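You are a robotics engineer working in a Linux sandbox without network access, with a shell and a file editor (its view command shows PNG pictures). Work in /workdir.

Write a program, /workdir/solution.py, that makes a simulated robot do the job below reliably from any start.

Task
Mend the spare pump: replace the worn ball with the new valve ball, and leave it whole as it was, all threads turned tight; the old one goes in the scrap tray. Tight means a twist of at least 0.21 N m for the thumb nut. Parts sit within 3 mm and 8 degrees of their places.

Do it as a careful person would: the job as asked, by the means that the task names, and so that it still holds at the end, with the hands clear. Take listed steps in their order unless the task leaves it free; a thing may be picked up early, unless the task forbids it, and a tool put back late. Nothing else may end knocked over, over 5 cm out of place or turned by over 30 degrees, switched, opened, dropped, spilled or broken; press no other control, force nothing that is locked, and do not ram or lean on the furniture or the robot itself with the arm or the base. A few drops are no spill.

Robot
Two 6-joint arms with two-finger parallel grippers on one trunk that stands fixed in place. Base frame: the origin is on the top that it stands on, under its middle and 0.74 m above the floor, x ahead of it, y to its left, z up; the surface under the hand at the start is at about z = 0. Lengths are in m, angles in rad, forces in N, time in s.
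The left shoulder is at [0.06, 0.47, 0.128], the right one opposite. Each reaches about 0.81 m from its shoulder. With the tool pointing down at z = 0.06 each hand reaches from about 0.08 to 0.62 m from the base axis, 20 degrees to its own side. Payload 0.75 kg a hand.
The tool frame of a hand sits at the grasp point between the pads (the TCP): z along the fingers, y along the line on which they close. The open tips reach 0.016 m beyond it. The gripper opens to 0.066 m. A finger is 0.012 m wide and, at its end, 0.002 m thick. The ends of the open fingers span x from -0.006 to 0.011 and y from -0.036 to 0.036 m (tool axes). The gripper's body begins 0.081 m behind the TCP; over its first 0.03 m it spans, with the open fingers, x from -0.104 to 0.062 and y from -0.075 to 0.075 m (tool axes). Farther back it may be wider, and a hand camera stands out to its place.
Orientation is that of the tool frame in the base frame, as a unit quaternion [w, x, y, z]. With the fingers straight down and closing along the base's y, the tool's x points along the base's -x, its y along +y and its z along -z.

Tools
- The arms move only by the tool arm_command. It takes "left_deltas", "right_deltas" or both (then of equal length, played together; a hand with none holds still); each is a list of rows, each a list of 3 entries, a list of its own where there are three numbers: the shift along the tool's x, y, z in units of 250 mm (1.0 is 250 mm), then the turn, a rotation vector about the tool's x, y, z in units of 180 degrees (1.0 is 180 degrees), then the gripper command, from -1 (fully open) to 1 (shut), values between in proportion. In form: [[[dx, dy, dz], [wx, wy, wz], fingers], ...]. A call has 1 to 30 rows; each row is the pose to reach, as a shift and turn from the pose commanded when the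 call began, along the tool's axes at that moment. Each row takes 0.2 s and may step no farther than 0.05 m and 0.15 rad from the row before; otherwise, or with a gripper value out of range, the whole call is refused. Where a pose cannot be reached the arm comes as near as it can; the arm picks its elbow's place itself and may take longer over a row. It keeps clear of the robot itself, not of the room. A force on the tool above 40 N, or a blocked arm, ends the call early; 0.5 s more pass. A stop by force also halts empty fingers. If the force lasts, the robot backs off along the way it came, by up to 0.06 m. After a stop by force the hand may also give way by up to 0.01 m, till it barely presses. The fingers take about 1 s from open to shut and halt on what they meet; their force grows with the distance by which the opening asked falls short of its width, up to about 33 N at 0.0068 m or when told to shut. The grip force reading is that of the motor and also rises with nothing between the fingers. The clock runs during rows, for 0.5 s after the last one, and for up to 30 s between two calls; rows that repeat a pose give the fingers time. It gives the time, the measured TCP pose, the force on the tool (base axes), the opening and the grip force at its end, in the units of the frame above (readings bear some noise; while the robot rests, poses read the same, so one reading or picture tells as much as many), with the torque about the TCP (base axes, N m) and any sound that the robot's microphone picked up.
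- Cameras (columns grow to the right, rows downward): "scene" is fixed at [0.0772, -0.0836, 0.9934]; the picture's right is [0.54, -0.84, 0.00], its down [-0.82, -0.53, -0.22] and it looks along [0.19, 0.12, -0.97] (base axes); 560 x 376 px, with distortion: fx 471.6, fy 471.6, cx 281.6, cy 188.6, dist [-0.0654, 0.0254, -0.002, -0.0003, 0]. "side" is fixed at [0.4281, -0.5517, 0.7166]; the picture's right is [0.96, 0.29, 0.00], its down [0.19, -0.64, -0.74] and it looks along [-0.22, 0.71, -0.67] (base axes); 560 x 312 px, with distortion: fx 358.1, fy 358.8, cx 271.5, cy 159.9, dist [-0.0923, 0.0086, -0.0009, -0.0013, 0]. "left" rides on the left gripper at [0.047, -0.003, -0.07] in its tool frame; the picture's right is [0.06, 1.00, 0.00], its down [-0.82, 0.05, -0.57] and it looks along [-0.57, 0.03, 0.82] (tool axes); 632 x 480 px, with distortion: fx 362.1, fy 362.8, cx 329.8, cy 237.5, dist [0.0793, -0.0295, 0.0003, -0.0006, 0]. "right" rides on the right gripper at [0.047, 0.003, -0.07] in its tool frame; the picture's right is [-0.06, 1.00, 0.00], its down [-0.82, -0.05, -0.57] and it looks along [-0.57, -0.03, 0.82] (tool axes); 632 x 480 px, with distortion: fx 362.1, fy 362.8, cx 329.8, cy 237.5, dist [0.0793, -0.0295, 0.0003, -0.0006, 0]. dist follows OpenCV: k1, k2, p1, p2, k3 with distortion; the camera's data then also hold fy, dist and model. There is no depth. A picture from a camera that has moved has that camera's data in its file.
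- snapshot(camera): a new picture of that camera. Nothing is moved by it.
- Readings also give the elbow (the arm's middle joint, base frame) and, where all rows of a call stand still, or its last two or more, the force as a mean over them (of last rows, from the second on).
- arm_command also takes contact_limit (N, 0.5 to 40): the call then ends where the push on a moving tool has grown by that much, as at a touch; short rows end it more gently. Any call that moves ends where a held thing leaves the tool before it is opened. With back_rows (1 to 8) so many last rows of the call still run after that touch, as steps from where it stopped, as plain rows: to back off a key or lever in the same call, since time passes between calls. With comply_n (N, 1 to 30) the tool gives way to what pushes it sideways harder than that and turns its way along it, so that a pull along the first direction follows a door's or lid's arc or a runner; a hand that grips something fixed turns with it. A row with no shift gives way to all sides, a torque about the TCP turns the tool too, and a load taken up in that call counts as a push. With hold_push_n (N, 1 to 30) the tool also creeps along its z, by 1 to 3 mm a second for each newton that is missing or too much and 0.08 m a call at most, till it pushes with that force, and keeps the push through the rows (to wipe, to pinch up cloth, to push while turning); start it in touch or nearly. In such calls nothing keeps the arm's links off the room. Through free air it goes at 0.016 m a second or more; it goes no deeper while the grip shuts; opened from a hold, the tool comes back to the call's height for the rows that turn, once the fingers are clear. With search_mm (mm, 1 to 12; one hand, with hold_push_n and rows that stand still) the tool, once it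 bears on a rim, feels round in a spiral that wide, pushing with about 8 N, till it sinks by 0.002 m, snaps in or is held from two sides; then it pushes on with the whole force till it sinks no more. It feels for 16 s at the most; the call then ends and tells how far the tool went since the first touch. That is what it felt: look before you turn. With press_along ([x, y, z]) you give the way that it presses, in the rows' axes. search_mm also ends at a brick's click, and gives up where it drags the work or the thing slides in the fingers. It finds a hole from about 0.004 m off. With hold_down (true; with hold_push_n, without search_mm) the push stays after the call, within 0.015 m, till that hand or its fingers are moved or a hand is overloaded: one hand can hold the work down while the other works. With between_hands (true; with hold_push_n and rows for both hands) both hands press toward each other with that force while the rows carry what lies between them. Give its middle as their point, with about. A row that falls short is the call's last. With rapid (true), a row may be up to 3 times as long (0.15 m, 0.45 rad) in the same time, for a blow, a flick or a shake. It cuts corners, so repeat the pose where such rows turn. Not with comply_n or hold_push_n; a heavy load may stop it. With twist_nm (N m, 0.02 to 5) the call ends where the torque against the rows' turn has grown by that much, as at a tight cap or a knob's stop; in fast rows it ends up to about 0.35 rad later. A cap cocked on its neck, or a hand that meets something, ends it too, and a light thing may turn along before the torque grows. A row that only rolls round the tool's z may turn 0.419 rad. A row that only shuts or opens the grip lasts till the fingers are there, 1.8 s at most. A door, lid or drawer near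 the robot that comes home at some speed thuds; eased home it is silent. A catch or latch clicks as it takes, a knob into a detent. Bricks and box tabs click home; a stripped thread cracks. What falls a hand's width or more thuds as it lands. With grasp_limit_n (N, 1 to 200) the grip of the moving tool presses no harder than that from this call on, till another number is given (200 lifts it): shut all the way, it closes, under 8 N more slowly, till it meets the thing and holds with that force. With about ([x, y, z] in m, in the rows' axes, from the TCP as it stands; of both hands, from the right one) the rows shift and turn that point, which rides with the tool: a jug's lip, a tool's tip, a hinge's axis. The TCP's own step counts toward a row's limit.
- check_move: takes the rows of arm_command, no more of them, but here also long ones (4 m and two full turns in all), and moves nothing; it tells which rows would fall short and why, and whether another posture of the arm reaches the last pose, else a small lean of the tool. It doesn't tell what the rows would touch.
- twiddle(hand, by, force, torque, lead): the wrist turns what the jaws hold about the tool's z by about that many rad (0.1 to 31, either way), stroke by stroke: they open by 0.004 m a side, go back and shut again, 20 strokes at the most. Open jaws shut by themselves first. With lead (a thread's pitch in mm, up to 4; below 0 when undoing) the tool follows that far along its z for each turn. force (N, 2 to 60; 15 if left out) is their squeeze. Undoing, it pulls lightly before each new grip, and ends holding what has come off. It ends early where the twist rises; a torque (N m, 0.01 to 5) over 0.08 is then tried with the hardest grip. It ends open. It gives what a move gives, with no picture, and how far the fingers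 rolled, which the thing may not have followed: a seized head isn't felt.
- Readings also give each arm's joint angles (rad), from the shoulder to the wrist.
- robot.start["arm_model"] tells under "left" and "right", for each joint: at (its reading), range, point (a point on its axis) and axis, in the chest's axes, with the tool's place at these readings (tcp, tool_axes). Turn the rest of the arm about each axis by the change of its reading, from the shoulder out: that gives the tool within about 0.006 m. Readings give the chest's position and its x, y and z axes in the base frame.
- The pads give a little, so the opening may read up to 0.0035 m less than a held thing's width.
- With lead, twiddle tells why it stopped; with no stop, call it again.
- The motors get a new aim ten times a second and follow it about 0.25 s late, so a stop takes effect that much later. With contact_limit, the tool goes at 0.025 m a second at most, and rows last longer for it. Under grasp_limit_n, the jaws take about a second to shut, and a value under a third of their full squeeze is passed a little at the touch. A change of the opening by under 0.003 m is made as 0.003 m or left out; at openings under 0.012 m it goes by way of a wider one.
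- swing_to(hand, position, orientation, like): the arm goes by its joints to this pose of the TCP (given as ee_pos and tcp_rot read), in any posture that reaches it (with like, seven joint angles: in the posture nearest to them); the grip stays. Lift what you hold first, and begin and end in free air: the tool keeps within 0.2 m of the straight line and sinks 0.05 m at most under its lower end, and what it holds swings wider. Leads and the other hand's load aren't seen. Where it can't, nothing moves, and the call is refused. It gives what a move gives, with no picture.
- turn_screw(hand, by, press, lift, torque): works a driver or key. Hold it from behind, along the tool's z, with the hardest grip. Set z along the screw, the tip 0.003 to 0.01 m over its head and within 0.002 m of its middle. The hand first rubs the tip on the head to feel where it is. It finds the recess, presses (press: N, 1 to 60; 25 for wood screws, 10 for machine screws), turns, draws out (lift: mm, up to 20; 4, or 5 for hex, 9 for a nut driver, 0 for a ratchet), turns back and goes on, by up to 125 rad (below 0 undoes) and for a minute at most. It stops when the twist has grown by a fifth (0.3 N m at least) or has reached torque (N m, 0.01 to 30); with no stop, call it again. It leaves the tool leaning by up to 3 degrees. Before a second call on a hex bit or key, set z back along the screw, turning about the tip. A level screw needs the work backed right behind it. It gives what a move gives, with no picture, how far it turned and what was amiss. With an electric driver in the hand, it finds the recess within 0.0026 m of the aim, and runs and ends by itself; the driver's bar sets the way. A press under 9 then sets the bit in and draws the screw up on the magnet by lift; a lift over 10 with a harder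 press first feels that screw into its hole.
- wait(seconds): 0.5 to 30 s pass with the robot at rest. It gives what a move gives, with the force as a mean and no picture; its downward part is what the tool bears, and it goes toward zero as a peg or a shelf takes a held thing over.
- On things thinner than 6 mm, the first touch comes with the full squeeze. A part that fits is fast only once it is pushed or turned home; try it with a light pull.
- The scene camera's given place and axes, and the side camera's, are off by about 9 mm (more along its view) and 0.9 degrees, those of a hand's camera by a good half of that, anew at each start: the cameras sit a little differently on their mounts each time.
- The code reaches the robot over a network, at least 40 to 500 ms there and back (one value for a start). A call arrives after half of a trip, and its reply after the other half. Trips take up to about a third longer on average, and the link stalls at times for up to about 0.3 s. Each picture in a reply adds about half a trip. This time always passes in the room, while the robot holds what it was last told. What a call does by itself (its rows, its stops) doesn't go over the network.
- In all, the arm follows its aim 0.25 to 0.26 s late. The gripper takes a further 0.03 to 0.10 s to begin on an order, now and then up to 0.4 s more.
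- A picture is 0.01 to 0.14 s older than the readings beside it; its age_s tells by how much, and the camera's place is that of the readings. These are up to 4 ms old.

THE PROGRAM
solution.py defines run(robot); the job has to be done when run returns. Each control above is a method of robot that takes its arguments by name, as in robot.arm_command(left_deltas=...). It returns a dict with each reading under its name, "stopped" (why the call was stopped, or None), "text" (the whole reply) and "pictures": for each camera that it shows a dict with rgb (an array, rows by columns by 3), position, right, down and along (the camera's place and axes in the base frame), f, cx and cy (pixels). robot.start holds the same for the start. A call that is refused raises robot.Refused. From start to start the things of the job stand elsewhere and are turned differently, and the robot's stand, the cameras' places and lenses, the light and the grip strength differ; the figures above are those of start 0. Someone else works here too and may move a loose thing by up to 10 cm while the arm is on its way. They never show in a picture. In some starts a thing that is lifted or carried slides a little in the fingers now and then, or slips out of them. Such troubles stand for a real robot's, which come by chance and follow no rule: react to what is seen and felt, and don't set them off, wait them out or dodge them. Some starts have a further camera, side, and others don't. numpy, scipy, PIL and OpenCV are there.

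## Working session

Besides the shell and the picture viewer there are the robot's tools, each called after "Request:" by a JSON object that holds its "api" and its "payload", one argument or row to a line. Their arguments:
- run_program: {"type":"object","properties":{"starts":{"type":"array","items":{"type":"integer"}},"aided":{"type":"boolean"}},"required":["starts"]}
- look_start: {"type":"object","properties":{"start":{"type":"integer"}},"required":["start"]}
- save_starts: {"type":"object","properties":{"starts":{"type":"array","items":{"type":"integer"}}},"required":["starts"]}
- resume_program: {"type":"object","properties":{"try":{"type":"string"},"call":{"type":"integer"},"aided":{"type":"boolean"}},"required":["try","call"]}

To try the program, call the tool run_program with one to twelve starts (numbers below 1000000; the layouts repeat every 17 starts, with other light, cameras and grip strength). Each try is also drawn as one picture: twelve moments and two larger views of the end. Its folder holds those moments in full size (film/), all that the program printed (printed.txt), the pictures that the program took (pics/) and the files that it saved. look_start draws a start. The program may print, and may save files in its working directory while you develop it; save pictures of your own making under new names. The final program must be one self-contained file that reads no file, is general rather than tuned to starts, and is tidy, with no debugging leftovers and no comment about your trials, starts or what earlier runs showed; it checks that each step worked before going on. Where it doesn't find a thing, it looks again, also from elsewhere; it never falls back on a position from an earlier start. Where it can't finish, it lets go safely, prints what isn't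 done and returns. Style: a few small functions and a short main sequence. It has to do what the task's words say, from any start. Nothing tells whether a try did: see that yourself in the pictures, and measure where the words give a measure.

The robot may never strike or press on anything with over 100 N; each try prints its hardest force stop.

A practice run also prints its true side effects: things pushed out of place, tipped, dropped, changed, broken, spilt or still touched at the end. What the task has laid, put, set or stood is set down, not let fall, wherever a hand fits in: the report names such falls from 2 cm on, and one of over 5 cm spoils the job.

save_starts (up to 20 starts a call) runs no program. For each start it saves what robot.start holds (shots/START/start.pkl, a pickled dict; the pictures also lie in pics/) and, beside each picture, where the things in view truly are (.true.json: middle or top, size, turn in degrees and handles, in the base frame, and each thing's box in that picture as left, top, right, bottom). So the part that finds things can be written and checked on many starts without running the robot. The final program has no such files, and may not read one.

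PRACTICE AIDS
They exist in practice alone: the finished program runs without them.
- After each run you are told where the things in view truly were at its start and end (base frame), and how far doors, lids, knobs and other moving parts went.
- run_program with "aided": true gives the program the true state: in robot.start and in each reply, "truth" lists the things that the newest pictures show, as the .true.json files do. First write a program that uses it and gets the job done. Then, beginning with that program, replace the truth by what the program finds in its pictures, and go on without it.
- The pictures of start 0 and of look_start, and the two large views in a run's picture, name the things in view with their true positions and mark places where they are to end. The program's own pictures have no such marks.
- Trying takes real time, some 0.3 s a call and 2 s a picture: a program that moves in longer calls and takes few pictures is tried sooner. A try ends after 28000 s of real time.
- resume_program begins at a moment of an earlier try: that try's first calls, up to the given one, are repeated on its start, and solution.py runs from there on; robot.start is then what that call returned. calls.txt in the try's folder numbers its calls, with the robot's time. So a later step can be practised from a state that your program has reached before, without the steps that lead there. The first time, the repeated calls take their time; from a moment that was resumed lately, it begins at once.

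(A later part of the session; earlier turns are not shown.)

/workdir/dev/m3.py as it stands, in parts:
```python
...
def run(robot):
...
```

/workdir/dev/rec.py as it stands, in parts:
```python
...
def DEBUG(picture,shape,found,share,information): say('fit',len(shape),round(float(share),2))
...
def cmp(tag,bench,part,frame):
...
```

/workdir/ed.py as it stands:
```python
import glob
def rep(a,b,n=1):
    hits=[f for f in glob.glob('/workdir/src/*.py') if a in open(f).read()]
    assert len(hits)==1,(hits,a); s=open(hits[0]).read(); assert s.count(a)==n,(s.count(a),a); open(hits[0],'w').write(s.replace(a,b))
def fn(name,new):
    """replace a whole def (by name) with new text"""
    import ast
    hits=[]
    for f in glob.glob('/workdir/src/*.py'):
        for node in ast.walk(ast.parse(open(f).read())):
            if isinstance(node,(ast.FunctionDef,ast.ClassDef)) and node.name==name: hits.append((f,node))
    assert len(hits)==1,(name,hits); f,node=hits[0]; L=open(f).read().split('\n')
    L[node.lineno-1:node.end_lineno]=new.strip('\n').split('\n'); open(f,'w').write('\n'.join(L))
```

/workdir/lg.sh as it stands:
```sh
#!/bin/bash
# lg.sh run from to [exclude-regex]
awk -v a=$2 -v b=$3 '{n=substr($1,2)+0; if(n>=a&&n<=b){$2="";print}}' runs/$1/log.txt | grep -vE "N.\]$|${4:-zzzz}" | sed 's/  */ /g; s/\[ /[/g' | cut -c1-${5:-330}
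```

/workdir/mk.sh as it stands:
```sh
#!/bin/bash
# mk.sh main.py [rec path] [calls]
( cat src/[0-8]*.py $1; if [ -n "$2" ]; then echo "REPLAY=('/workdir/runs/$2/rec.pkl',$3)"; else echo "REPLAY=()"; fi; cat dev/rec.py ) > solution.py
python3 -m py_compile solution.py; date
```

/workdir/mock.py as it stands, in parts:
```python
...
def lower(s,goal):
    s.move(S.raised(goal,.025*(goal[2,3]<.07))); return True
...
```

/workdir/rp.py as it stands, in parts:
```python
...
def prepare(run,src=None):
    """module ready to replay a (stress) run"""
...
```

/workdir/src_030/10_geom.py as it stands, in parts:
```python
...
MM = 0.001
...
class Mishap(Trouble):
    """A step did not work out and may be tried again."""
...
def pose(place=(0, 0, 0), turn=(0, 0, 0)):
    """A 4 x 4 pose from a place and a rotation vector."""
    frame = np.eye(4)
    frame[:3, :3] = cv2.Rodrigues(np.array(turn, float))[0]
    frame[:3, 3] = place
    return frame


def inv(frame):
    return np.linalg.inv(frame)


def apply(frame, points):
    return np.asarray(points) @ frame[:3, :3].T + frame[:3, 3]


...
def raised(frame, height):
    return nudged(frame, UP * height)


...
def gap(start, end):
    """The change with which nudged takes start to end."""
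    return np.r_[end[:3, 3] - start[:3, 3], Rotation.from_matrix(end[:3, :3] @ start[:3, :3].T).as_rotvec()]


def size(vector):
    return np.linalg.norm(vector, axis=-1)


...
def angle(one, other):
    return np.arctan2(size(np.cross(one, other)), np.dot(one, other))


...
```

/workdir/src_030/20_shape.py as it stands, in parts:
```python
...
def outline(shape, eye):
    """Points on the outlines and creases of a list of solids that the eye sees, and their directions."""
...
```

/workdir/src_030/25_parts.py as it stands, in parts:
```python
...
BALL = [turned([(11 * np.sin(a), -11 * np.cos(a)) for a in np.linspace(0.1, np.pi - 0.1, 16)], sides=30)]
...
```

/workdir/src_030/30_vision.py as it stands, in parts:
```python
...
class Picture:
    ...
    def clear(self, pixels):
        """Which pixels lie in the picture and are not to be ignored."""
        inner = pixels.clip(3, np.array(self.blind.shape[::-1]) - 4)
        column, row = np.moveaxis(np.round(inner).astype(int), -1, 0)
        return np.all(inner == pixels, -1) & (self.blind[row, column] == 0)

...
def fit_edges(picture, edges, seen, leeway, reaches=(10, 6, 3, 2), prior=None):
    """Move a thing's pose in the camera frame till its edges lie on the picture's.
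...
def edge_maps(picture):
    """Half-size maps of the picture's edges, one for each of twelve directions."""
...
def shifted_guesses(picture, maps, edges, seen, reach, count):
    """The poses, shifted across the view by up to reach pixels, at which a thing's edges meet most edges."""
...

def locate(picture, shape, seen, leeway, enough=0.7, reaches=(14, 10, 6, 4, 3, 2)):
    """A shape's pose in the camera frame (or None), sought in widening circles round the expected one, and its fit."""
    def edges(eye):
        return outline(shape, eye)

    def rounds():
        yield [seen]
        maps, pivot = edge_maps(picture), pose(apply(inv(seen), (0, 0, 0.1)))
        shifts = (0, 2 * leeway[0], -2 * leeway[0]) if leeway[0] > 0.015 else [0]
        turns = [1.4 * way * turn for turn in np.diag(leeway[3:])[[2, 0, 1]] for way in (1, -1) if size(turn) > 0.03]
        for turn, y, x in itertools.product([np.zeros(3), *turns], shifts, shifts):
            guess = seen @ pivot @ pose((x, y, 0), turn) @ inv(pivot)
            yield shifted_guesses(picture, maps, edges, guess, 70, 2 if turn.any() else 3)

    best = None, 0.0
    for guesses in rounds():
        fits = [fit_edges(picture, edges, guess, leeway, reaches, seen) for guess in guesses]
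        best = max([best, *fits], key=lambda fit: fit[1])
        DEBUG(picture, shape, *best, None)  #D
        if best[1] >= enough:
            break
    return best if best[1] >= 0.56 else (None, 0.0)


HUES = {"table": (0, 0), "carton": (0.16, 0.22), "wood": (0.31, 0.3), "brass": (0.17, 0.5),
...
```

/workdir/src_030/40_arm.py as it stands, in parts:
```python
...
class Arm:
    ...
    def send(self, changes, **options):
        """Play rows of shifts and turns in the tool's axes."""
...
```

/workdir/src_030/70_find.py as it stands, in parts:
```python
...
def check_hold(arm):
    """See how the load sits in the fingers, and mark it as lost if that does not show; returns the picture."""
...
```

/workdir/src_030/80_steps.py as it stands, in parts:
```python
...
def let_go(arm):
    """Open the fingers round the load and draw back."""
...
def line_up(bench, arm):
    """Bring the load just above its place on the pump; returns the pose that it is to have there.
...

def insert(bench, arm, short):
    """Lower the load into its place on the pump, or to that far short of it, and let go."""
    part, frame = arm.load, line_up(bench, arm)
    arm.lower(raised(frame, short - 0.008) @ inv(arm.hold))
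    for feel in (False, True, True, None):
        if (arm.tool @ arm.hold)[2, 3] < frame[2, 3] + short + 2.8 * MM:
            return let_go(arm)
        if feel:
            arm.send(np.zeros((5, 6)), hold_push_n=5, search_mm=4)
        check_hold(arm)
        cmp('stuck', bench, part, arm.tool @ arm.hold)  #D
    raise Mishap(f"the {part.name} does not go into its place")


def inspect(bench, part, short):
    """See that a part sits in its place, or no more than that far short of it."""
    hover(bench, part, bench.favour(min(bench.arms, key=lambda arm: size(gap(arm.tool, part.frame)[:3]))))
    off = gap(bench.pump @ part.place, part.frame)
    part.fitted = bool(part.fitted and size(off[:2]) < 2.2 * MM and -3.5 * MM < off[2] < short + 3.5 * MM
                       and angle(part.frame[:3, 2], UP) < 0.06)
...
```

```bash
cd /workdir && ./lg.sh 030_start229 255 308 zzzz 190; echo; ./lg.sh 030_start222 152 170 zzz 170
```

```text
#255 settle 0.3,-0.3,-3.8 0.4,-0.3,-0.0 r z21.5 lag -1,-3,-10 f 3,2,2 tq 0.02 w 35.7
#256 settle 0.1,-0.5,-2.8 0.2,-0.2,-0.0 r z20.5 lag -1,-2,-8 f 1,2,1 tq 0.03 w 35.7
#257 settle -0.3,-1.1,-0.8 0.1,0.0,-0.0 r z18.5 lag -0,-1,-8 f 1,2,2 tq 0.01 w 35.7
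#258 settle -0.3,-0.6,0.2 0.0,0.1,-0.0 r z17.5 lag -0,-1,-8 f 4,7,8 tq 0.01 w 35.7
#259 fit 1 0.95
#259 spot new ball [124.4 1.3 10.6] tilt [0. 0.] yaw 0.5
#260 grip r z17.4 lag -3,-1,-9 f 2,5,9 tq 0.0 w 19.6
#261 fit 1 0.88
#261 hold -0.2,2.7,0.2 -0.0,0.0,0.0 [0.0014 -0.0001 -1. 0.0003 -0.0002 0.007 ]
#261 plan new ball right 10.8 [-0. 0. 6.]
#263 fit 1 0.9
#263 hold 0.6,0.1,-1.0 -0.0,-0.0,-0.0 [0. -0. -1. 0.001 -0.0002 0.006 ]
#263 fit 13 0.87
#263 err right -7.4,-0.1,1.9 -0.5,-0.4,-0.7
#265 fit 1 0.93
#265 hold 0.3,-0.0,-0.4 -0.0,0.0,-0.0 [-0. -0. -1. 0.0013 -0.0002 0.0056]
#265 fit 13 0.91
#265 err right -7.4,-0.2,1.5 -0.5,-0.4,-0.7
#265 held new ball [-1.1 -45.1 120. ] tilt [0.3 0.7] yaw 74.8
#267 lower 0.9,-0.3,0.4 -0.2,0.2,0.2 r z122.2 lag -1,-0,-20 f 3,6,1 tq -0.01 w 19.5
#268 fit 1 0.95
#268 hold 0.1,0.1,-0.1 -0.0,0.0,-0.0 [-0. -0. -1. 0.0014 -0.0001 0.0055]
#268 fit 13 0.9
#268 err right -7.4,-0.0,2.0 -0.5,-0.4,-0.7
#268 held new ball [-1.2 -44.8 117.2] tilt [-0.1 -0.3] yaw 74.8
#269 lower 0.6,-0.4,-16.7 -0.6,0.2,-0.1 r z122.2 lag -1,-0,-18 f 1,3,-1 tq 0.01 w 19.5
#270 lower 0.3,0.2,-16.2 -0.5,-0.0,-0.3 r z121.7 lag -1,-1,-15 f 2,5,0 tq 0.01 w 19.5
#271 lower -0.4,0.6,-15.8 -0.4,0.3,0.2 r z121.3 lag -1,-1,-13 f 1,1,-0 tq -0.01 w 19.5
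#272 lower -0.6,0.0,-15.9 -0.6,0.3,0.1 r z121.4 lag -0,-1,-10 f 0,0,1 tq 0.03 w 19.5
#273 lower -0.5,0.2,-15.9 -0.6,0.3,0.1 r z121.4 lag -0,-1,-7 f -0,1,1 tq 0.0 w 19.5
#274 lower -0.6,-0.1,-15.7 -0.6,0.3,0.1 r z121.2 lag 0,-1,-4 f -1,-1,0 tq -0.01 w 19.5
#275 lower -0.8,-0.3,-14.8 -0.6,0.3,0.1 r z120.3 lag 1,-1,-2 f -0,1,2 tq -0.02 w 19.5
#276 lower -0.4,0.2,-12.2 -0.4,0.1,0.2 r z117.7 lag 1,-1,-1 f 0,2,1 tq -0.01 w 19.5
#277 lower -0.3,0.2,-11.8 -0.3,0.1,0.0 r z117.3 lag 1,-1,1 f 0,-2,8 tq -0.06 w 19.5
#278 fit 1 0.9
#278 hold -0.0,0.0,0.0 -0.0,0.0,-0.0 [-0. -0. -1. 0.0013 -0.0001 0.0055]
#278 stuck new ball [0.3 -45.1 111.7] tilt [-0.1 -0.3] yaw 75.0
#279 arm_command ['the right tool went since the first touch: [0.0076, -0.0088, -0.0002]']
#280 fit 1 0.93
#280 hold -0.3,-0.1,0.2 0.0,-0.0,-0.0 [0. 0. -1. 0.0011 -0.0001 0.0058]
#280 stuck new ball [8.2 -53.6 111.5] tilt [0.7 0.1] yaw 76.1
#281 arm_command ['the right tool went since the first touch: [-0.0127, 0.0029, 0.0002]']
#282 fit 1 0.95
#282 hold -0.2,-0.1,0.3 -0.0,0.0,-0.0 [-0. -0. -1. 0.0008 -0.0002 0.0061]
#282 stuck new ball [-4.1 -50.7 111.2] tilt [0.2 0.1] yaw 76.9
#283 fit 1 0.95
#283 hold -0.0,-0.0,0.0 -0.0,0.0,-0.0 [-0. -0. -1. 0.0008 -0.0002 0.0061]
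#283 stuck new ball [-4.1 -50.7 111.2] tilt [0.2 0.1] yaw 76.9
#283 MISHAP the new ball does not go into its place
#286 fit 1 1.0
#286 hold -0.1,0.0,-1.9 -0.0,0.0,-0.0 [-0. -0. -1. 0.0008 -0.0002 0.0042]
#286 plan new ball right 22.7 [-0. 0. -53.]
#288 fit 1 0.9
#288 hold 0.1,-0.0,-0.1 -0.0,0.0,-0.0 [-0. -0. -1. 0.0008 -0.0002 0.0041]
#288 fit 13 0.86
#288 err right -6.6,0.2,1.6 -0.5,-0.3,-0.7
#290 lower 0.2,-0.5,-2.2 0.3,-0.2,0.1 r z132.3 lag 0,-0,-8 f 1,2,2 tq 0.02 w 18.3
#291 lower 0.0,-0.5,-0.3 0.1,-0.1,0.1 r z130.4 lag 0,0,-6 f 2,3,2 tq 0.04 w 18.3
#292 fit 1 0.83
#292 hold -0.1,-0.0,0.2 -0.0,0.0,-0.0 [-0. -0. -1. 0.0007 -0.0002 0.0042]
#292 fit 13 0.91
#292 err right -6.5,0.5,1.4 -0.5,-0.2,-0.7
#292 held new ball [-0.2 -44.3 126. ] tilt [0.2 0.2] yaw 15.0
#294 lower 0.2,0.6,-2.5 0.2,0.1,-0.3 r z123.7 lag 0,-1,-10 f 1,3,1 tq 0.01 w 18.3
#295 lower 0.3,-0.7,-2.1 -0.1,0.0,-0.2 r z123.3 lag -0,-1,-7 f 2,3,1 tq -0.01 w 18.3
#296 lower 0.2,-0.9,-0.1 -0.3,0.1,-0.2 r z121.3 lag -0,0,-6 f 1,3,1 tq -0.02 w 18.3
#297 fit 1 0.86
#297 hold -0.1,-0.0,0.1 0.0,0.0,-0.0 [-0. 0. -1. 0.0006 -0.0002 0.0043]
#297 fit 13 0.91
#297 err right -6.4,0.5,1.6 -0.5,-0.1,-0.6
#297 held new ball [-0.1 -44. 117.2] tilt [-0.1 -0.3] yaw 15.2
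#298 lower 0.6,0.5,-12.4 -0.1,0.0,-0.2 r z116.7 lag -1,-1,-8 f 1,4,7 tq -0.01 w 18.3
#299 lower 0.6,0.5,-12.4 -0.1,0.0,-0.2 r z116.7 lag -1,-1,-5 f -0,-0,6 tq 0.06 w 18.3
#300 lower 0.3,-0.0,-12.4 -0.3,0.1,0.0 r z116.7 lag -1,-1,-2 f -0,-1,12 tq 0.0 w 18.3
#301 fit 1 0.98
#301 hold 0.4,0.0,-0.3 -0.0,0.0,-0.0 [-0. -0. -1. 0.001 -0.0002 0.004 ]
#301 stuck new ball [-0.6 -45.1 112.7] tilt [-0.1 -0.3] yaw 15.0
#302 arm_command ['the right tool went since the first touch: [0.0035, -0.0049, -0.0027]']
#303 fit 1 0.86
#303 hold -0.4,-0.0,0.3 0.0,0.0,-0.0 [-0. 0. -1. 0.0005 -0.0002 0.0043]
#303 stuck new ball [3.2 -50. 109.7] tilt [-1.8 -0.7] yaw 13.9
#305 open r z115.4 lag 2,-3,-1 f -0,-5,8 tq 0.02 w 31.2
#306 plan new ball right 9.7 [0. -0. -54.]
#308 fit 14 0.89
#308 err right -6.8,-0.1,1.3 -0.5,-0.3,-0.9
#308 fit 1 1.0
#308 spot new ball [-0.1 -44.6 108.2] tilt [0. -0.] yaw 0.0
#308 plan cage right 2.7 [0. -0. 6.]

#152 settle 0.2,0.0,1.4 1.3,-0.8,-0.2 r z160.7 lag -2,1,-15 f 2,4,2 tq -0.05 w 44.2
#152 settle 0.2,0.0,-6.6 1.3,-0.8,-0.2 r z160.7 lag -2,1,-15 f 2,4,2 tq -0.05 w 44.2
#153 settle -0.5,0.0,2.4 1.2,-0.7,-0.2 r z151.7 lag -1,1,-19 f 3,6,2 tq -0.03 w 44.2
#154 settle -0.8,0.3,2.5 1.3,-0.6,0.1 r z151.6 lag -0,1,-21 f 2,4,0 tq 0.0 w 44.2
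#155 settle -0.9,-0.1,1.0 0.9,-0.4,0.1 r z153.1 lag 0,1,-21 f 3,6,2 tq 0.02 w 44.2
#156 grip r z152.9 lag -0,1,-21 f 0,2,-1 tq -0.03 w 29.3
#156 lift 0.0,0.0,0.0 0.0,0.0,0.0 r z152.9 lag -0,1,-21 f 0,2,-1 tq -0.03 w 29.3
#157 lift 0.4,0.6,-1.3 0.2,-0.1,-0.1 r z154.2 lag -1,0,-24 f -0,0,-2 tq 0.0 w 29.3
#158 lift 0.7,0.7,-6.4 0.2,-0.1,-0.1 r z159.3 lag -1,-0,-23 f -1,-0,-6 tq -0.03 w 29.3
#159 lift -0.5,0.3,-16.2 0.1,-0.0,-0.1 r z169.1 lag -1,-0,-20 f -2,-3,-5 tq -0.01 w 29.3
#160 lift -1.6,-0.5,-25.5 -0.1,0.2,-0.1 r z178.4 lag 1,-0,-18 f -1,-2,-3 tq -0.01 w 31.0
#161 arm_command ['stopped in row 1 (right hand): the held thing left the tool; the commanded pose is now the measured one']
#161 MISHAP the manifold slipped out of the fingers
#163 free manifold [('right', array([0.455, -0.315]), 0, np.float64(-0.0))]
#166 fit 7 0.6
#166 fit 7 0.86
#166 fit 7 0.86
#166 fit 7 0.38
#166 fit 7 0.26
#166 fit 7 0.3
#166 fit 7 0.24
#166 fit 7 0.31
#166 fit 7 0.22
#166 fit 7 0.21
#166 fit 7 0.41
#166 fit 7 0.38
#166 fit 7 0.47
#166 fit 7 0.34
#166 fit 7 0.3
#166 fit 7 0.37
#166 fit 7 0.63
#166 fit 7 0.86
#166 fit 7 0.32
#166 fit 7 0.3
#166 fit 7 0.25
#166 fit 7 0.2
#166 fit 7 0.21
#166 fit 7 0.26
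#166 fit 7 0.26
#166 fit 7 0.48
#166 fit 7 0.45
#166 fit 7 0.4
#166 fit 7 0.32
#166 fit 7 0.29
#166 fit 7 0.27
#166 fit 7 0.39
#166 fit 7 0.31
#166 fit 7 0.24
#166 fit 7 0.28
#166 fit 7 0.24
#166 fit 7 0.27
#166 fit 7 0.25
#166 fit 7 0.25
#166 fit 7 0.22
#166 fit 7 0.43
#166 fit 7 0.38
#166 fit 7 0.5
#166 fit 7 0.27
#166 fit 7 0.32
#166 fit 7 0.33
#166 fit 7 0.32
#166 fit 7 0.35
#166 fit 7 0.3
#166 fit 7 0.41
#166 fit 7 0.42
#166 fit 7 0.31
#166 fit 7 0.33
#166 fit 7 0.29
#166 fit 7 0.35
#166 fit 7 0.42
#166 fit 7 0.44
#166 fit 7 0.42
#166 fit 7 0.31
#166 fit 7 0.32
#166 fit 7 0.36
#166 fit 7 0.38
#166 fit 7 0.35
#166 fit 7 0.24
#166 fit 7 0.28
#166 fit 7 0.37
#166 fit 7 0.36
#166 fit 7 0.23
#166 fit 7 0.34
#166 fit 7 0.25
#166 fit 7 0.43
#166 fit 7 0.28
#166 fit 7 0.48
#166 fit 7 0.26
#166 fit 7 0.38
#166 fit 7 0.3
#166 fit 7 0.86
#166 fit 7 0.86
#166 fit 7 0.39
#166 fit 7 0.24
#166 fit 7 0.28
#166 fit 7 0.29
#166 fit 7 0.29
#166 fit 7 0.32
#166 fit 7 0.28
#166 fit 7 0.38
#166 fit 7 0.41
#166 fit 7 0.5
#166 fit 7 0.35
#166 fit 7 0.31
#166 fit 7 0.27
#166 fit 7 0.86
#166 fit 7 0.39
#166 fit 7 0.64
#166 fit 7 0.28
#166 fit 7 0.28
#166 fit 7 0.23
#166 fit 7 0.3
#166 fit 7 0.22
#166 fit 7 0.3
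#166 fit 7 0.44
#166 fit 7 0.38
#166 fit 7 0.47
#166 fit 7 0.33
#166 fit 7 0.31
#166 fit 7 0.36
#166 fit 7 0.39
#166 fit 7 0.86
#166 fit 7 0.63
#166 fit 7 0.27
#166 fit 7 0.26
#166 fit 7 0.32
#166 fit 7 0.26
#166 fit 7 0.29
#166 fit 7 0.29
#166 fit 7 0.46
#166 fit 7 0.46
#166 fit 7 0.47
#166 fit 7 0.4
#166 fit 7 0.34
#166 fit 7 0.27
#166 fit 7 0.61
#166 fit 7 0.86
#166 fit 7 0.38
#166 fit 7 0.26
#166 fit 7 0.27
#166 fit 7 0.28
#166 fit 7 0.3
#166 fit 7 0.28
#166 fit 7 0.27
#166 fit 7 0.41
#166 fit 7 0.45
#166 fit 7 0.49
#166 fit 7 0.36
#166 fit 7 0.33
#166 fit 7 0.31
#166 recognised manifold 0.8434408177155089
#166 found manifold [0.2 -0.4 87.9] tilt [-0.1 0.1] yaw 0.3
#166 plan manifold right 6.8 [-0. 0. 118.]
#168 fit 7 0.83
#168 fit 7 0.83
#168 fit 7 0.35
#168 fit 7 0.36
#168 fit 7 0.28
#168 fit 7 0.31
#168 fit 7 0.29
#168 fit 7 0.29
#168 fit 7 0.29
#168 fit 7 0.29
#168 fit 7 0.33
#168 fit 7 0.27
#168 fit 7 0.31
#168 fit 7 0.35
#168 fit 7 0.37
#168 fit 7 0.36
#168 fit 7 0.38
#168 fit 7 0.38
#168 fit 7 0.36
#168 fit 7 0.27
#168 fit 7 0.26
#168 fit 7 0.32
#168 fit 7 0.35
#168 fit 7 0.31
#168 fit 7 0.35
#168 fit 7 0.31
#168 fit 7 0.32
#168 fit 7 0.29
#168 fit 7 0.34
#168 fit 7 0.32
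#168 fit 7 0.38
#168 fit 7 0.32
#168 fit 7 0.36
#168 fit 7 0.29
#168 fit 7 0.27
#168 fit 7 0.26
#168 fit 7 0.19
#168 fit 7 0.26
#168 fit 7 0.32
#168 fit 7 0.32
#168 fit 7 0.29
#168 fit 7 0.34
#168 fit 7 0.32
#168 fit 7 0.36
#168 fit 7 0.42
#168 fit 7 0.31
#168 fit 7 0.83
#168 fit 7 0.39
#168 fit 7 0.31
#168 fit 7 0.29
#168 fit 7 0.29
#168 fit 7 0.27
#168 fit 7 0.25
#168 fit 7 0.29
#168 fit 7 0.24
#168 fit 7 0.31
#168 fit 7 0.35
#168 fit 7 0.32
#168 fit 7 0.23
#168 fit 7 0.45
#168 fit 7 0.4
#168 fit 7 0.35
#168 fit 7 0.83
#168 fit 7 0.52
#168 fit 7 0.27
#168 fit 7 0.24
#168 fit 7 0.29
#168 fit 7 0.22
#168 fit 7 0.23
#168 fit 7 0.22
#168 fit 7 0.24
#168 fit 7 0.31
#168 fit 7 0.27
#168 fit 7 0.25
#168 fit 7 0.22
#168 fit 7 0.28
#168 fit 7 0.39
#168 fit 7 0.66
#168 fit 7 0.37
#168 fit 7 0.26
#168 fit 7 0.28
#168 fit 7 0.3
#168 fit 7 0.25
#168 fit 7 0.27
#168 fit 7 0.27
#168 fit 7 0.34
#168 fit 7 0.27
#168 fit 7 0.31
#168 fit 7 0.35
#168 fit 7 0.34
#168 fit 7 0.33
#168 fit 7 0.33
#168 fit 7 0.28
#168 fit 7 0.31
#168 fit 7 0.26
#168 fit 7 0.21
#168 fit 7 0.24
#168 fit 7 0.19
#168 fit 7 0.26
#168 fit 7 0.29
#168 fit 7 0.24
#168 fit 7 0.26
#168 fit 7 0.25
#168 fit 7 0.2
#168 fit 7 0.24
#168 fit 7 0.24
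#168 recognised manifold 0.8145846142810549
#168 fit 7 0.83
#168 spot manifold [0.3 -0.4 87.7] tilt [-0.3 -0.1] yaw 0.5
#170 fit 7 0.9
#170 spot manifold [0.1 0. 87.5] tilt [-0.3 -0.1] yaw 0.2
#170 settle -1.7,-0.3,-1.1 1.6,-0.9,0.2 r z174.6 lag 2,1,-14 f 3,4,2 tq -0.03 w 43.9
#170 settle -1.6,-0.3,-13.1 1.6,-0.9,0.2 r z174.6 lag 2,1,-14 f 3,4,2 tq -0.03 w 43.9
```

```bash
cd /workdir && cat t10.py; ./lg.sh 030_start229 498 524 settle 190; echo;  ./lg.sh 030_start221 255 268 settle 190
```

```text
from dv import *
ims=[]
for a in sys.argv[1:]:
    r,ns=a.split(':'); R=load(r)
    for n in map(int,ns.split(',')):
        d=list(R[n][2]['pictures'].values())[0]
        im=np.asarray(d['rgb'])[...,::-1].copy(); cv2.putText(im,r+' '+str(n),(5,30),0,.8,(0,255,255),2); ims.append(im)
mont(ims,4 if len(ims)>6 else 3 if len(ims)>4 else 2,'a',.6 if len(ims)>6 else .75 if len(ims)>4 else 1)
#500 fit 3 0.83
#500 fit 3 0.53
#500 fit 3 0.53
#500 flip 0.83 0.0
#500 spot right nut [-35. -243.7 0.4] tilt [-0.1 0. ] yaw 135.4
#502 fit 3 0.0
#502 fit 3 0.0
#502 fit 3 0.03
#502 fit 3 0.03
#502 fit 3 0.03
#502 fit 3 0.02
#502 fit 3 0.03
#502 fit 3 0.02
#502 fit 3 0.05
#502 fit 3 0.05
#502 fit 3 0.01
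#502 fit 3 0.02
#502 fit 3 0.03
#502 fit 3 0.04
#502 fit 3 0.07
#502 fit 3 0.05
#502 fit 3 0.01
#502 fit 3 0.03
#502 fit 3 0.03
#502 fit 3 0.02
#502 fit 3 0.06
#502 fit 3 0.09
#502 fit 3 0.04
#502 fit 3 0.03
#502 fit 3 0.03
#502 fit 3 0.02
#502 fit 3 0.03
#502 fit 3 0.05
#502 fit 3 0.06
#502 recognised right nut 0.5
#502 spot right nut NOT SEEN
#508 fit 3 0.0
#508 fit 3 1.0
#508 fit 3 0.41
#508 fit 3 0.4
#508 fit 3 0.33
#508 fit 3 0.34
#508 fit 3 0.32
#508 fit 3 0.4
#508 fit 3 0.34
#508 fit 3 0.59
#508 fit 3 0.53
#508 fit 3 0.48
#508 fit 3 0.54
#508 fit 3 0.52
#508 fit 3 0.53
#508 fit 3 0.45
#508 fit 3 0.42
#508 fit 3 0.38
#508 fit 3 0.43
#508 fit 3 0.36
#508 fit 3 0.45
#508 fit 3 0.49
#508 fit 3 0.42
#508 fit 3 0.42
#508 fit 3 0.44
#508 fit 3 0.41
#508 fit 3 0.62
#508 fit 3 1.0
#508 fit 3 0.37
#508 fit 3 0.38
#508 fit 3 0.38
#508 fit 3 0.3
#508 fit 3 0.34
#508 fit 3 0.38
#508 fit 3 0.33
#508 fit 3 0.6
#508 fit 3 0.51
#508 fit 3 0.5
#508 fit 3 0.51
#508 fit 3 0.54
#508 fit 3 0.53
#508 fit 3 0.43
#508 fit 3 0.41
#508 fit 3 0.37
#508 fit 3 0.39
#508 fit 3 0.37
#508 fit 3 0.47
#508 fit 3 0.51
#508 fit 3 0.46
#508 fit 3 0.44
#508 fit 3 0.43
#508 fit 3 0.42
#508 fit 3 0.62
#508 recognised right nut 0.5
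#508 found right nut NOT SEEN
#510 fit 3 0.0
#510 fit 3 0.96
#510 fit 3 0.34
#510 fit 3 0.34
#510 fit 3 0.41
#510 fit 3 0.36
#510 fit 3 0.44
#510 fit 3 0.35
#510 fit 3 0.51
#510 fit 3 0.5
#510 fit 3 0.54
#510 fit 3 0.56
#510 fit 3 0.63
#510 fit 3 0.44
#510 fit 3 0.47
#510 fit 3 0.44
#510 fit 3 0.46
#510 fit 3 0.42
#510 fit 3 0.47
#510 fit 3 0.52
#510 fit 3 0.44
#510 fit 3 0.44
#510 fit 3 0.48
#510 fit 3 0.41
#510 fit 3 0.48
#510 fit 3 0.49
#510 fit 3 0.62
#510 fit 3 0.34
#510 fit 3 0.52
#510 fit 3 0.44
#510 fit 3 0.37
#510 fit 3 0.6
#510 fit 3 0.34
#510 fit 3 0.34
#510 fit 3 0.43
#510 fit 3 0.39
#510 fit 3 0.42
#510 fit 3 0.45
#510 fit 3 0.32
#510 fit 3 0.48
#510 fit 3 0.37
#510 fit 3 0.32
#510 fit 3 0.33
#510 fit 3 0.34
#510 fit 3 0.4
#510 fit 3 0.25
#510 fit 3 0.45
#510 fit 3 0.37
#510 fit 3 0.31
#510 fit 3 0.36
#510 fit 3 0.42
#510 fit 3 0.47
#510 fit 3 0.35
#510 fit 3 0.37
#510 fit 3 0.52
#510 fit 3 0.43
#510 fit 3 0.32
#510 fit 3 0.58
#510 fit 3 0.34
#510 fit 3 0.29
#510 fit 3 0.43
#510 fit 3 0.39
#510 fit 3 0.32
#510 fit 3 0.4
#510 fit 3 0.4
#510 fit 3 0.46
#510 fit 3 0.41
#510 fit 3 0.27
#510 fit 3 0.29
#510 fit 3 0.26
#510 fit 3 0.27
#510 fit 3 0.36
#510 fit 3 0.52
#510 fit 3 0.36
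#510 fit 3 0.35
#510 fit 3 0.4
#510 fit 3 0.33
#510 fit 3 0.43
#510 fit 3 0.35
#510 fit 3 0.31
#510 fit 3 0.51
#510 fit 3 0.35
#510 fit 3 0.33
#510 fit 3 0.53
#510 fit 3 0.43
#510 fit 3 0.28
#510 fit 3 0.41
#510 fit 3 0.34
#510 fit 3 0.34
#510 fit 3 0.36
#510 fit 3 0.29
#510 fit 3 0.47
#510 fit 3 0.35
#510 fit 3 0.29
#510 fit 3 0.33
#510 fit 3 0.32
#510 fit 3 0.34
#510 fit 3 0.33
#510 fit 3 0.47
#510 fit 3 0.38
#510 fit 3 0.3
#510 fit 3 0.41
#510 fit 3 0.31
#510 fit 3 0.42
#510 fit 3 0.3
#510 fit 3 0.96
#510 fit 3 0.4
#510 fit 3 0.37
#510 fit 3 0.42
#510 fit 3 0.34
#510 fit 3 0.45
#510 fit 3 0.35
#510 fit 3 0.51
#510 fit 3 0.51
#510 fit 3 0.56
#510 fit 3 0.55
#510 fit 3 0.64
#510 fit 3 0.36
#510 fit 3 0.46
#510 fit 3 0.48
#510 fit 3 0.46
#510 fit 3 0.41
#510 fit 3 0.47
#510 fit 3 0.53
#510 fit 3 0.48
#510 fit 3 0.45
#510 fit 3 0.48
#510 fit 3 0.39
#510 fit 3 0.47
#510 fit 3 0.5
#510 fit 3 0.61
#510 recognised right nut 0.9373390638803031
#510 found right nut [14.7 -193.1 -2.2] tilt [-0.4 -2.1] yaw 0.5
#510 plan right nut right 14.2 [12. -3. 19.]
#512 fit 3 0.83
#512 fit 3 0.83
#512 fit 3 0.28
#512 fit 3 0.36
#512 fit 3 0.37
#512 fit 3 0.37
#512 fit 3 0.3
#512 fit 3 0.23
#512 fit 3 0.38
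#512 fit 3 0.44
#512 fit 3 0.53
#512 fit 3 0.5
#512 fit 3 0.47
#512 fit 3 0.27
#512 fit 3 0.36
#512 fit 3 0.38
#512 fit 3 0.47
#512 fit 3 0.35
#512 fit 3 0.3
#512 fit 3 0.33
#512 fit 3 0.39
#512 fit 3 0.31
#512 fit 3 0.36
#512 fit 3 0.35
#512 fit 3 0.35
#512 fit 3 0.34
#512 fit 3 0.54
#512 fit 3 0.84
#512 fit 3 0.32
#512 fit 3 0.36
#512 fit 3 0.3
#512 fit 3 0.36
#512 fit 3 0.3
#512 fit 3 0.27
#512 fit 3 0.4
#512 fit 3 0.45
#512 fit 3 0.54
#512 fit 3 0.47
#512 fit 3 0.5
#512 fit 3 0.3
#512 fit 3 0.35
#512 fit 3 0.38
#512 fit 3 0.44
#512 fit 3 0.39
#512 fit 3 0.28
#512 fit 3 0.33
#512 fit 3 0.38
#512 fit 3 0.31
#512 fit 3 0.36
#512 fit 3 0.37
#512 fit 3 0.34
#512 fit 3 0.32
#512 fit 3 0.54
#512 recognised right nut 0.8336172654258888
#512 fit 3 0.84
#512 fit 3 0.41
#512 fit 3 0.43
#512 flip 0.83 0.0
#512 spot right nut [15.8 -194.9 0.4] tilt [-3. -4.6] yaw 0.6
#514 fit 3 0.71
#514 fit 3 0.37
#514 fit 3 0.37
#514 flip 0.71 0.0
#514 spot right nut [16.5 -195.3 0.9] tilt [-3. -4.8] yaw 0.6
#519 fit 3 0.57
#519 fit 3 0.57
#519 fit 3 0.27
#519 fit 3 0.4
#519 flip 0.57 0.0
#519 spot right nut [16.3 -196.2 1.1] tilt [-2.6 -2.7] yaw 0.5
#520 grip r z25.2 lag 1,-1,-0 f 0,-2,6 tq 0.02 w 26.7
#521 fit 3 0.93
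#521 hold 0.9,0.6,-0.0 -1.5,4.0,0.3 [-0.2724 -0.0292 -0.9617 0.0036 0.0004 0.0242]
#521 plan right nut right 7.0 [15. -6. 10.]
#523 fit 3 0.9
#523 hold -0.2,0.0,0.1 0.0,-0.3,0.0 [-0.2679 -0.029 -0.963 0.0034 0.0004 0.0242]
#523 fit 29 0.8
#523 err right -7.5,-0.7,0.9 -0.1,-0.4,-0.6

#255 fit 1 0.87
#255 spot new ball [89. 53.3 11.7] tilt [-0. 0.] yaw 0.0
#256 grip l z19.3 lag 1,4,-5 f -1,2,2 tq 0.03 w 19.6
#257 fit 1 0.76
#257 hold -0.8,2.3,0.9 0.0,0.0,-0.0 [-0.5892 0.0003 -0.808 0.0027 0. 0.0077]
#257 plan new ball left 11.9 [-10. -6. 6.]
#260 fit 1 0.65
#260 fit 1 0.65
#260 hold -0.2,0.1,0.4 0.0,-0.0,0.0 [0. 0. -1. 0.0026 0.0001 0.0082]
#260 fit 13 0.94
#260 err left -0.3,-0.5,-0.9 0.6,0.8,1.5
#262 fit 1 0.6
#262 fit 1 0.68
#262 hold 6.2,-0.2,1.5 -0.0,0.0,-0.0 [-0. -0. -1. 0.0088 -0.0001 0.0097]
#262 fit 13 0.87
#262 err left -0.2,-0.7,-0.9 0.5,0.8,1.4
#262 held new ball [-2.8 -40.4 108.5] tilt [-6. 10.2] yaw -60.1
#264 fit 1 0.37
#264 fit 1 0.75
#264 hold -7.2,0.1,-0.4 0.0,0.0,-0.0 [-0. 0. -1. 0.0016 -0. 0.0093]
#264 fit 13 0.87
#264 err left -0.2,-1.0,-0.7 0.5,0.8,1.4
#264 held new ball [2.1 -49.9 118.7] tilt [-6.4 11. ] yaw -60.0
#265 lower -1.6,4.0,-15.2 0.4,0.3,0.1 l z124.6 lag 0,1,-20 f 3,-4,-0 tq 0.03 w 19.6
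#266 lower -0.6,1.6,-8.7 0.0,0.3,0.1 l z118.1 lag 0,1,-23 f 2,-6,3 tq 0.01 w 19.6
#267 lower 0.1,0.3,-8.6 0.4,0.1,-0.1 l z118.0 lag -0,1,-20 f 2,-4,1 tq -0.04 w 19.6
#268 lower 0.2,0.0,-8.5 0.5,0.0,0.0 l z117.9 lag -0,1,-17 f 1,-3,2 tq 0.0 w 19.6
```

```bash
cd /workdir && python3 t10.py 030_start229:508,510,519 030_start221:260,262,264
```

```text
(no output)
```

View /workdir/view/a.jpg

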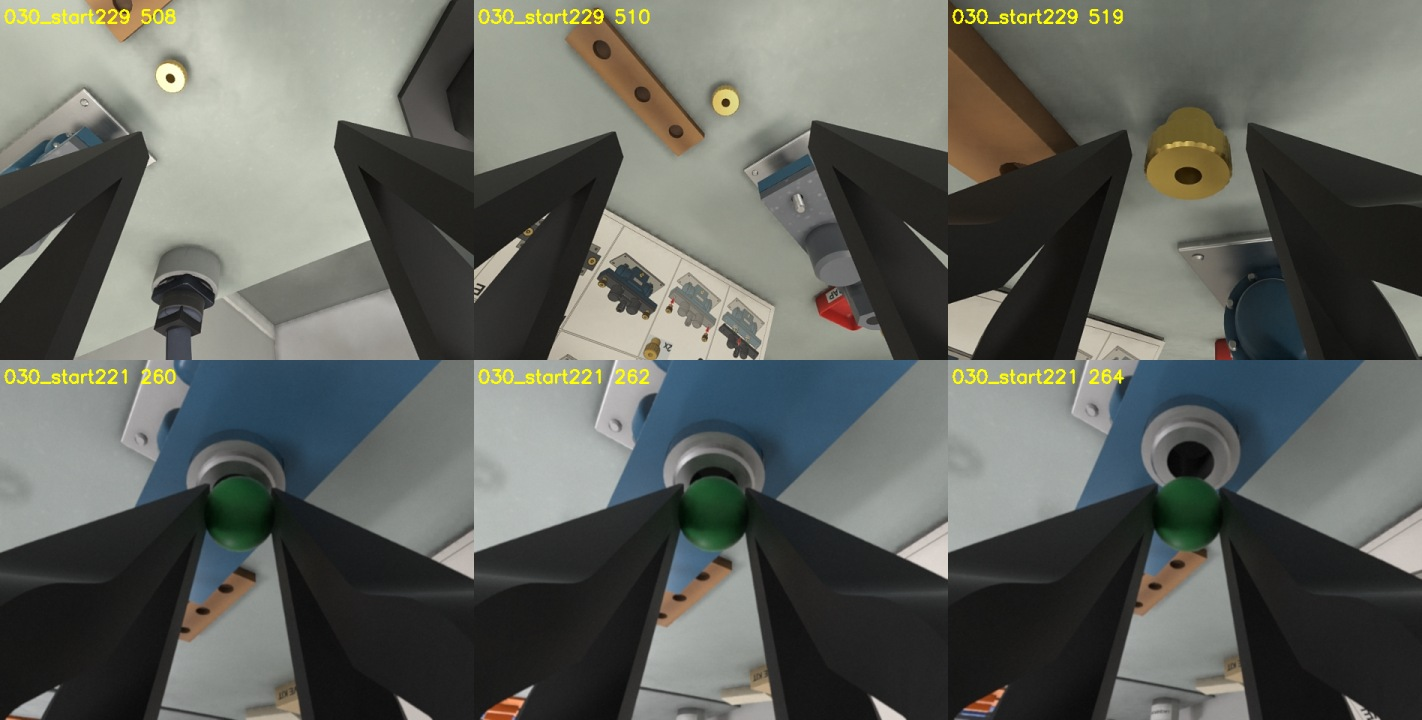

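```bash
cd /workdir && ./lg.sh 030_start17 247 262 'settle|lower' 150; python3 - <<'P'
import glob,re,numpy as np
# all check_hold fits: first share, best share, size of the change
rows=[]
for f in sorted(glob.glob('runs/02[5-9]*/log.txt')+glob.glob('runs/030*/log.txt')):
    L=[l.split() for l in open(f)]
    for i,w in enumerate(L):
        if len(w)>3 and w[2]=='hold':
            j=i-1; s=[]
            while L[j][0]==w[0] and L[j][2]=='fit': s.insert(0,float(L[j][4])); k=int(L[j][3]); j-=1
            if s: rows.append((k,s[0],max(s),np.linalg.norm(np.array(w[3].split(','),float)),f[5:-8],w[0]))
for k in sorted({r[0] for r in rows}):
    R=[r for r in rows if r[0]==k]; print('solids',k,len(R),'first share pct',np.percentile([r[1] for r in R],[0,1,5,50]).round(2))
    for r in R:
        if r[1]<.7 and r[2]>r[1]+.005: print('   ',r[1],r[2],round(r[3],1),*r[4:])
P
```

```text
#248 grip l z118.1 lag -1,2,-4 f 0,0,5 tq 0.03 w 19.5
#248 lift 0.0,0.0,0.0 0.0,0.0,0.0 l z118.1 lag -1,2,-4 f 0,0,5 tq 0.03 w 19.5
#249 lift 0.3,-0.5,0.0 -0.1,-0.1,0.2 l z118.1 lag -2,3,-8 f -2,3,1 tq 0.01 w 19.5
#250 lift 0.5,-1.5,-2.3 -0.4,-0.3,0.1 l z120.4 lag -2,4,-10 f -2,4,-0 tq -0.01 w 19.5
#251 lift 0.2,-0.3,-7.2 -0.3,-0.2,0.2 l z125.3 lag -2,4,-9 f -1,5,-2 tq 0.02 w 19.5
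#252 fit 1 0.66
#252 fit 1 0.76
#252 hold 7.7,-0.4,1.3 -0.0,-0.0,-0.0 [-0.2044 0.0062 -0.9789 0.0076 -0.0008 0.0108]
#252 plan worn ball left 9.7 [-23. -8. -15.]
#254 fit 1 0.61
#254 fit 1 0.8
#254 hold -7.3,0.9,0.1 -0.0,-0.0,-0.0 [0. -0. -1. 0.0003 0.0001 0.0109]
#254 red 12184 1.0
solids 1 334 first share pct [0.36 0.6  0.74 0.86]
    0.36 0.96 4.9 028_start3 #259
    0.54 0.96 4.4 029_start34 #260
    0.66 0.76 7.8 030_start17 #252
    0.61 0.8 7.4 030_start17 #254
    0.6 0.68 6.4 030_start221 #262
    0.37 0.75 7.2 030_start221 #264
solids 3 596 first share pct [0.59 0.71 0.84 0.91]
    0.65 0.92 1.6 026_start204 #486
    0.61 0.62 2.1 026_start206 #527
    0.59 0.9 1.8 029_start215 #478
    0.64 0.67 1.8 029_start217 #453
solids 5 330 first share pct [0.3  0.73 0.76 0.83]
    0.3 0.74 4.4 027_start106 #471
solids 7 421 first share pct [0.56 0.65 0.74 0.87]
    0.58 0.62 0.7 025_start156 #239
    0.62 0.78 0.7 025_start156 #256
    0.65 0.87 2.3 025_start161 #216
    0.65 0.68 1.2 025_start161 #253
    0.69 0.91 0.7 026_start200 #369
    0.66 0.84 0.1 026_start205 #162
    0.56 0.82 3.6 029_start212 #364
    0.69 0.79 0.2 030_start221 #166
    0.62 0.8 0.1 030_start225 #169
```

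```bash
cd /workdir && cat > t50.py <<'P'
import sys,glob,numpy as np,io,contextlib,multiprocessing as mp
from rp import *
def one(run):
    S=prepare(run); loc=S.locate; out=[]; F=[]
    S.DEBUG=lambda p,sh,f,s,i: F.append((f,s))
    def locate(picture,shape,seen,*a,**k):
        F.clear(); r=loc(picture,shape,seen,*a,**k)
        if len(F)>1 and F[0][1]>=.56 and r[1]>F[0][1]:
            mid=np.vstack([s.corners for s in shape]).mean(0); fr=sys._getframe(1); name=fr.f_code.co_name
            if name=='measure': name=fr.f_back.f_code.co_name
            out.append((name,len(shape),round(F[0][1],2),round(r[1],2),round(1000*S.size(S.apply(F[0][0],mid)-S.apply(r[0],mid)),1),round(np.degrees(S.angle(F[0][0][:3,2],r[0][:3,2])),1),run,S.REC.n))
        return r
    S.locate=locate
    with contextlib.redirect_stdout(io.StringIO()), contextlib.suppress(Exception): S.run(None)
    return out
runs=[r[5:] for p in('026','029','030') for r in sorted(glob.glob(f'runs/{p}_*'))]
with mp.Pool(2) as P: O=sum(P.map(one,runs,1),[])
for o in sorted(O): print(*o)
P
OMP_NUM_THREADS=1 python3 t50.py > t50.out 2>&1; wc -l t50.out; awk '$5>1.5' t50.out
```

```text
Still running in the background as job /tmp/bash_jobs.1000/91318c1f2f47 (pid 12454).
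```

```bash
cat /tmp/bash_jobs.1000/91318c1f2f47/stdout | head -90
```

```text
59 t50.out
check_hold 1 0.6 0.68 6.3 0.0 030_start221 262
check_hold 1 0.61 0.8 6.7 0.0 030_start17 254
check_hold 1 0.66 0.76 7.2 0.0 030_start17 252
check_hold 7 0.56 0.82 1.9 2.2 029_start212 364
sight 28 0.61 0.86 3.2 1.0 029_start39 83
sight 29 0.7 0.75 2.0 0.5 030_start220 506
sight 31 0.6 0.86 4.9 1.0 030_start225 11
sight 31 0.6 0.88 3.7 1.4 030_start230 11
sight 31 0.61 0.84 5.9 0.8 029_start218 9
```

```bash
cd /workdir && python3 - <<'P'
import glob,re,numpy as np,collections
D=collections.defaultdict(list); Z=collections.defaultdict(list)
for f in sorted(glob.glob('runs/02[5-9]*/log.txt')+glob.glob('runs/030*/log.txt')):
    name=None;last=None
    for l in open(f):
        w=l.split()
        if len(w)<4: continue
        if w[2] in('held','stuck'):
            name=l.split(w[2])[1].split('[')[0].split()[-1]
            if w[2]=='stuck':
                p=np.array(l.split('[')[1].split(']')[0].split(),float); y={'nut':110,'ball':45,'cage':45,'manifold':0}[name]
                last=('spiral',np.hypot(p[0],abs(p[1])-y),p[2])
        elif w[2]=='lower' and name: d=np.array(w[3].split(','),float); last=('direct',np.hypot(*d[:2]),-d[2]-8)
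        elif w[2]=='open' and name: D[name,last[0]].append(last[1]); Z[name,last[0]].append(last[2]); name=None
        elif w[2] in('MISHAP','plan'): name=None
for k in sorted(D): print(k,len(D[k]),np.percentile(D[k],[50,90,100]).round(1),'z',np.percentile(Z[k],[0,10,50,90,100]).round(1))
P
```

```text
('ball', 'direct') 44 [0.7 1.3 2. ] z [-3.  -2.   0.1  1.2  2.5]
('ball', 'spiral') 1 [5.9 5.9 5.9] z [109.7 109.7 109.7 109.7 109.7]
('cage', 'direct') 45 [0.6 1.  2.2] z [-1.7 -0.6 -0.1  0.3  1.4]
('manifold', 'direct') 36 [0.6 1.2 1.3] z [-3.  -0.9  0.4  1.2  1.4]
('manifold', 'spiral') 8 [2.  3.7 4.5] z [87.7 88.  88.8 89.9 90.7]
('nut', 'direct') 62 [0.9 1.4 2. ] z [-1.4 -0.4  0.2  0.9  1.6]
('nut', 'spiral') 16 [2.  3.4 3.6] z [102.8 103.1 105.6 106.4 106.6]
```

```bash
cd /workdir && python3 - <<'P'
from ed import *
fn('insert','''def insert(bench, arm, short):
    """Lower the load into its place on the pump, or to that far short of it, and let go.

    If it stops too soon, the hand takes another look at it and then feels round for the place.
    """
    part, frame = arm.load, line_up(bench, arm)
    play = (7 if part.shape is BALL else 2.8) * MM  # the fingertips may meet a seat before the ball does
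    arm.lower(raised(frame, short - 0.008) @ inv(arm.hold))
    for attempt in range(4):
        if attempt > 1:
            arm.send(np.zeros((5, 6)), hold_push_n=5, search_mm=4)
        if attempt:
            check_hold(arm)
            cmp('stuck', bench, part, arm.tool @ arm.hold)  #D
        off = gap(frame, arm.tool @ arm.hold)
        if off[2] < short + play and size(off[:2]) < 5.5 * MM:
            return let_go(arm)
    raise Mishap(f"the {part.name} does not go into its place")
''')
fn('locate','''def locate(picture, shape, seen, leeway, enough=0.7, reaches=(14, 10, 6, 4, 3, 2)):
    """A shape's pose in the camera frame (or None), sought in widening circles round the expected one, and its fit."""
    def edges(eye):
        return outline(shape, eye)

    def rounds():
        maps, pivot = edge_maps(picture), pose(apply(inv(seen), (0, 0, 0.1)))
        shifts = (0, 2 * leeway[0], -2 * leeway[0]) if leeway[0] > 0.015 else [0]
        turns = [1.4 * way * turn for turn in np.diag(leeway[3:])[[2, 0, 1]] for way in (1, -1) if size(turn) > 0.03]
        for turn, y, x in itertools.product([np.zeros(3), *turns], shifts, shifts):
            guess = seen @ pivot @ pose((x, y, 0), turn) @ inv(pivot)
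            yield shifted_guesses(picture, maps, edges, guess, 70, 2 if turn.any() else 3)

    best = near = fit_edges(picture, edges, seen, leeway, reaches)
    DEBUG(picture, shape, *best, None)  #D
    for guesses in rounds() if near[1] < enough else ():
        fits = [fit_edges(picture, edges, guess, leeway, reaches, seen) for guess in guesses]
        best = max([best, *fits], key=lambda fit: fit[1])
        DEBUG(picture, shape, *best, None)  #D
        if best[1] >= enough:
            break
    bonus = 0.13 if shape is BALL else 0  # anything round behind a ball is easily taken for it
    return next((fit for fit in (near, best) if fit[1] >= max(0.56, best[1] - bonus)), (None, 0.0))
''')
P
./mk.sh dev/m1.py; cat mock.py | head -40; OMP_NUM_THREADS=1 python3 mock.py 030_start220 2>&1 | tail -5
```

```text
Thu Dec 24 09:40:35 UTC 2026
import sys,pickle,numpy as np
import solution as S
from dv import load,snaps
class Fake:
    Refused=KeyError
    def __init__(s,run):
        R=load(run); s.start=dict(R[0]); s.P={c:snaps(R,c)[0][1] for c in ('scene','left','right')}; s.r={k:v for k,v in s.start.items() if k not in('pictures','truth')}; s.r['text']=''
        s.T={h:S.pose(s.r[h+'_ee_pos'],S.Rotation.from_quat(np.roll(s.r[h+'_tcp_rot'],-1)).as_rotvec()) for h in('left','right')}
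    def rep(s,h):
        s.r[h+'_ee_pos']=s.T[h][:3,3]; s.r[h+'_tcp_rot']=np.roll(S.Rotation.from_matrix(s.T[h][:3,:3]).as_quat(),1); return dict(s.r)
    def snapshot(s,camera): return dict(pictures={camera:s.P[camera]})
    def swing_to(s,hand,position,orientation,like):
        s.T[hand]=S.pose(position,S.Rotation.from_quat(np.roll(orientation,-1)).as_rotvec()); return s.rep(hand)
    def arm_command(s,left_deltas=None,right_deltas=None,**kw):
        h='left' if left_deltas else 'right'; rows=left_deltas or right_deltas; d,w,g=rows[-1]; assert len(rows)<=30 and -1<=g<=1
        s.r['time']=round(s.r['time']+.7+.2*len(rows),1); s.r['stopped']='twist' if 'twist_nm' in kw else None; s.r[h+'_ft_torque']=[0,0,.4]
        s.T[h]=s.T[h]@S.pose(np.array(d)*.25,np.array(w)*np.pi); o=(1-g)*.033; s.r[h+'_gripper_width']=o+(.007 if o<.03 else 0); return s.rep(h)
loc=S.locate
S.locate=lambda p,sh,seen,*a: loc(p,sh,seen,*a) if p.rgb.shape[1]!=632 else (seen,.9)
def lower(s,goal):
    s.move(S.raised(goal,.025*(goal[2,3]<.07))); return True
S.Arm.lower=lower
def single_out(b,ball):
    for part in (*b.cages,ball): part.frame,part.fitted,part.lost=b.pump@part.place,True,False
S.single_out=single_out
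S.red_round=lambda *a: True; S.redness=lambda *a: -.6
tg=S.tighten
def tighten(arm,nut): nut.frame[2,3]=nut.place[2,3]; return tg(arm,nut)
S.tighten=tighten
S.pickle=type('P',(),dict(dump=staticmethod(lambda *a:0)))
import os,tempfile; os.chdir(tempfile.mkdtemp())
for n in sys.argv[1:]:
    print(n,end=' '); S.run(Fake(n if 'start' in n else f'007_start{n}')); sys.stdout.flush(); os.system("grep -E 'plan .* (left|right) [0-9]{2}|MISH' log.txt | cut -d' ' -f3- | awk '!s[$0]++' | sed 's/plan //; s/np.float..//g; s/array//; s/  */ /g' | tr '\n' ';'; grep -A30 Traceback log.txt; echo")
030_start220 The pump is mended.
wall 31 cpu 31 09:41:07
```

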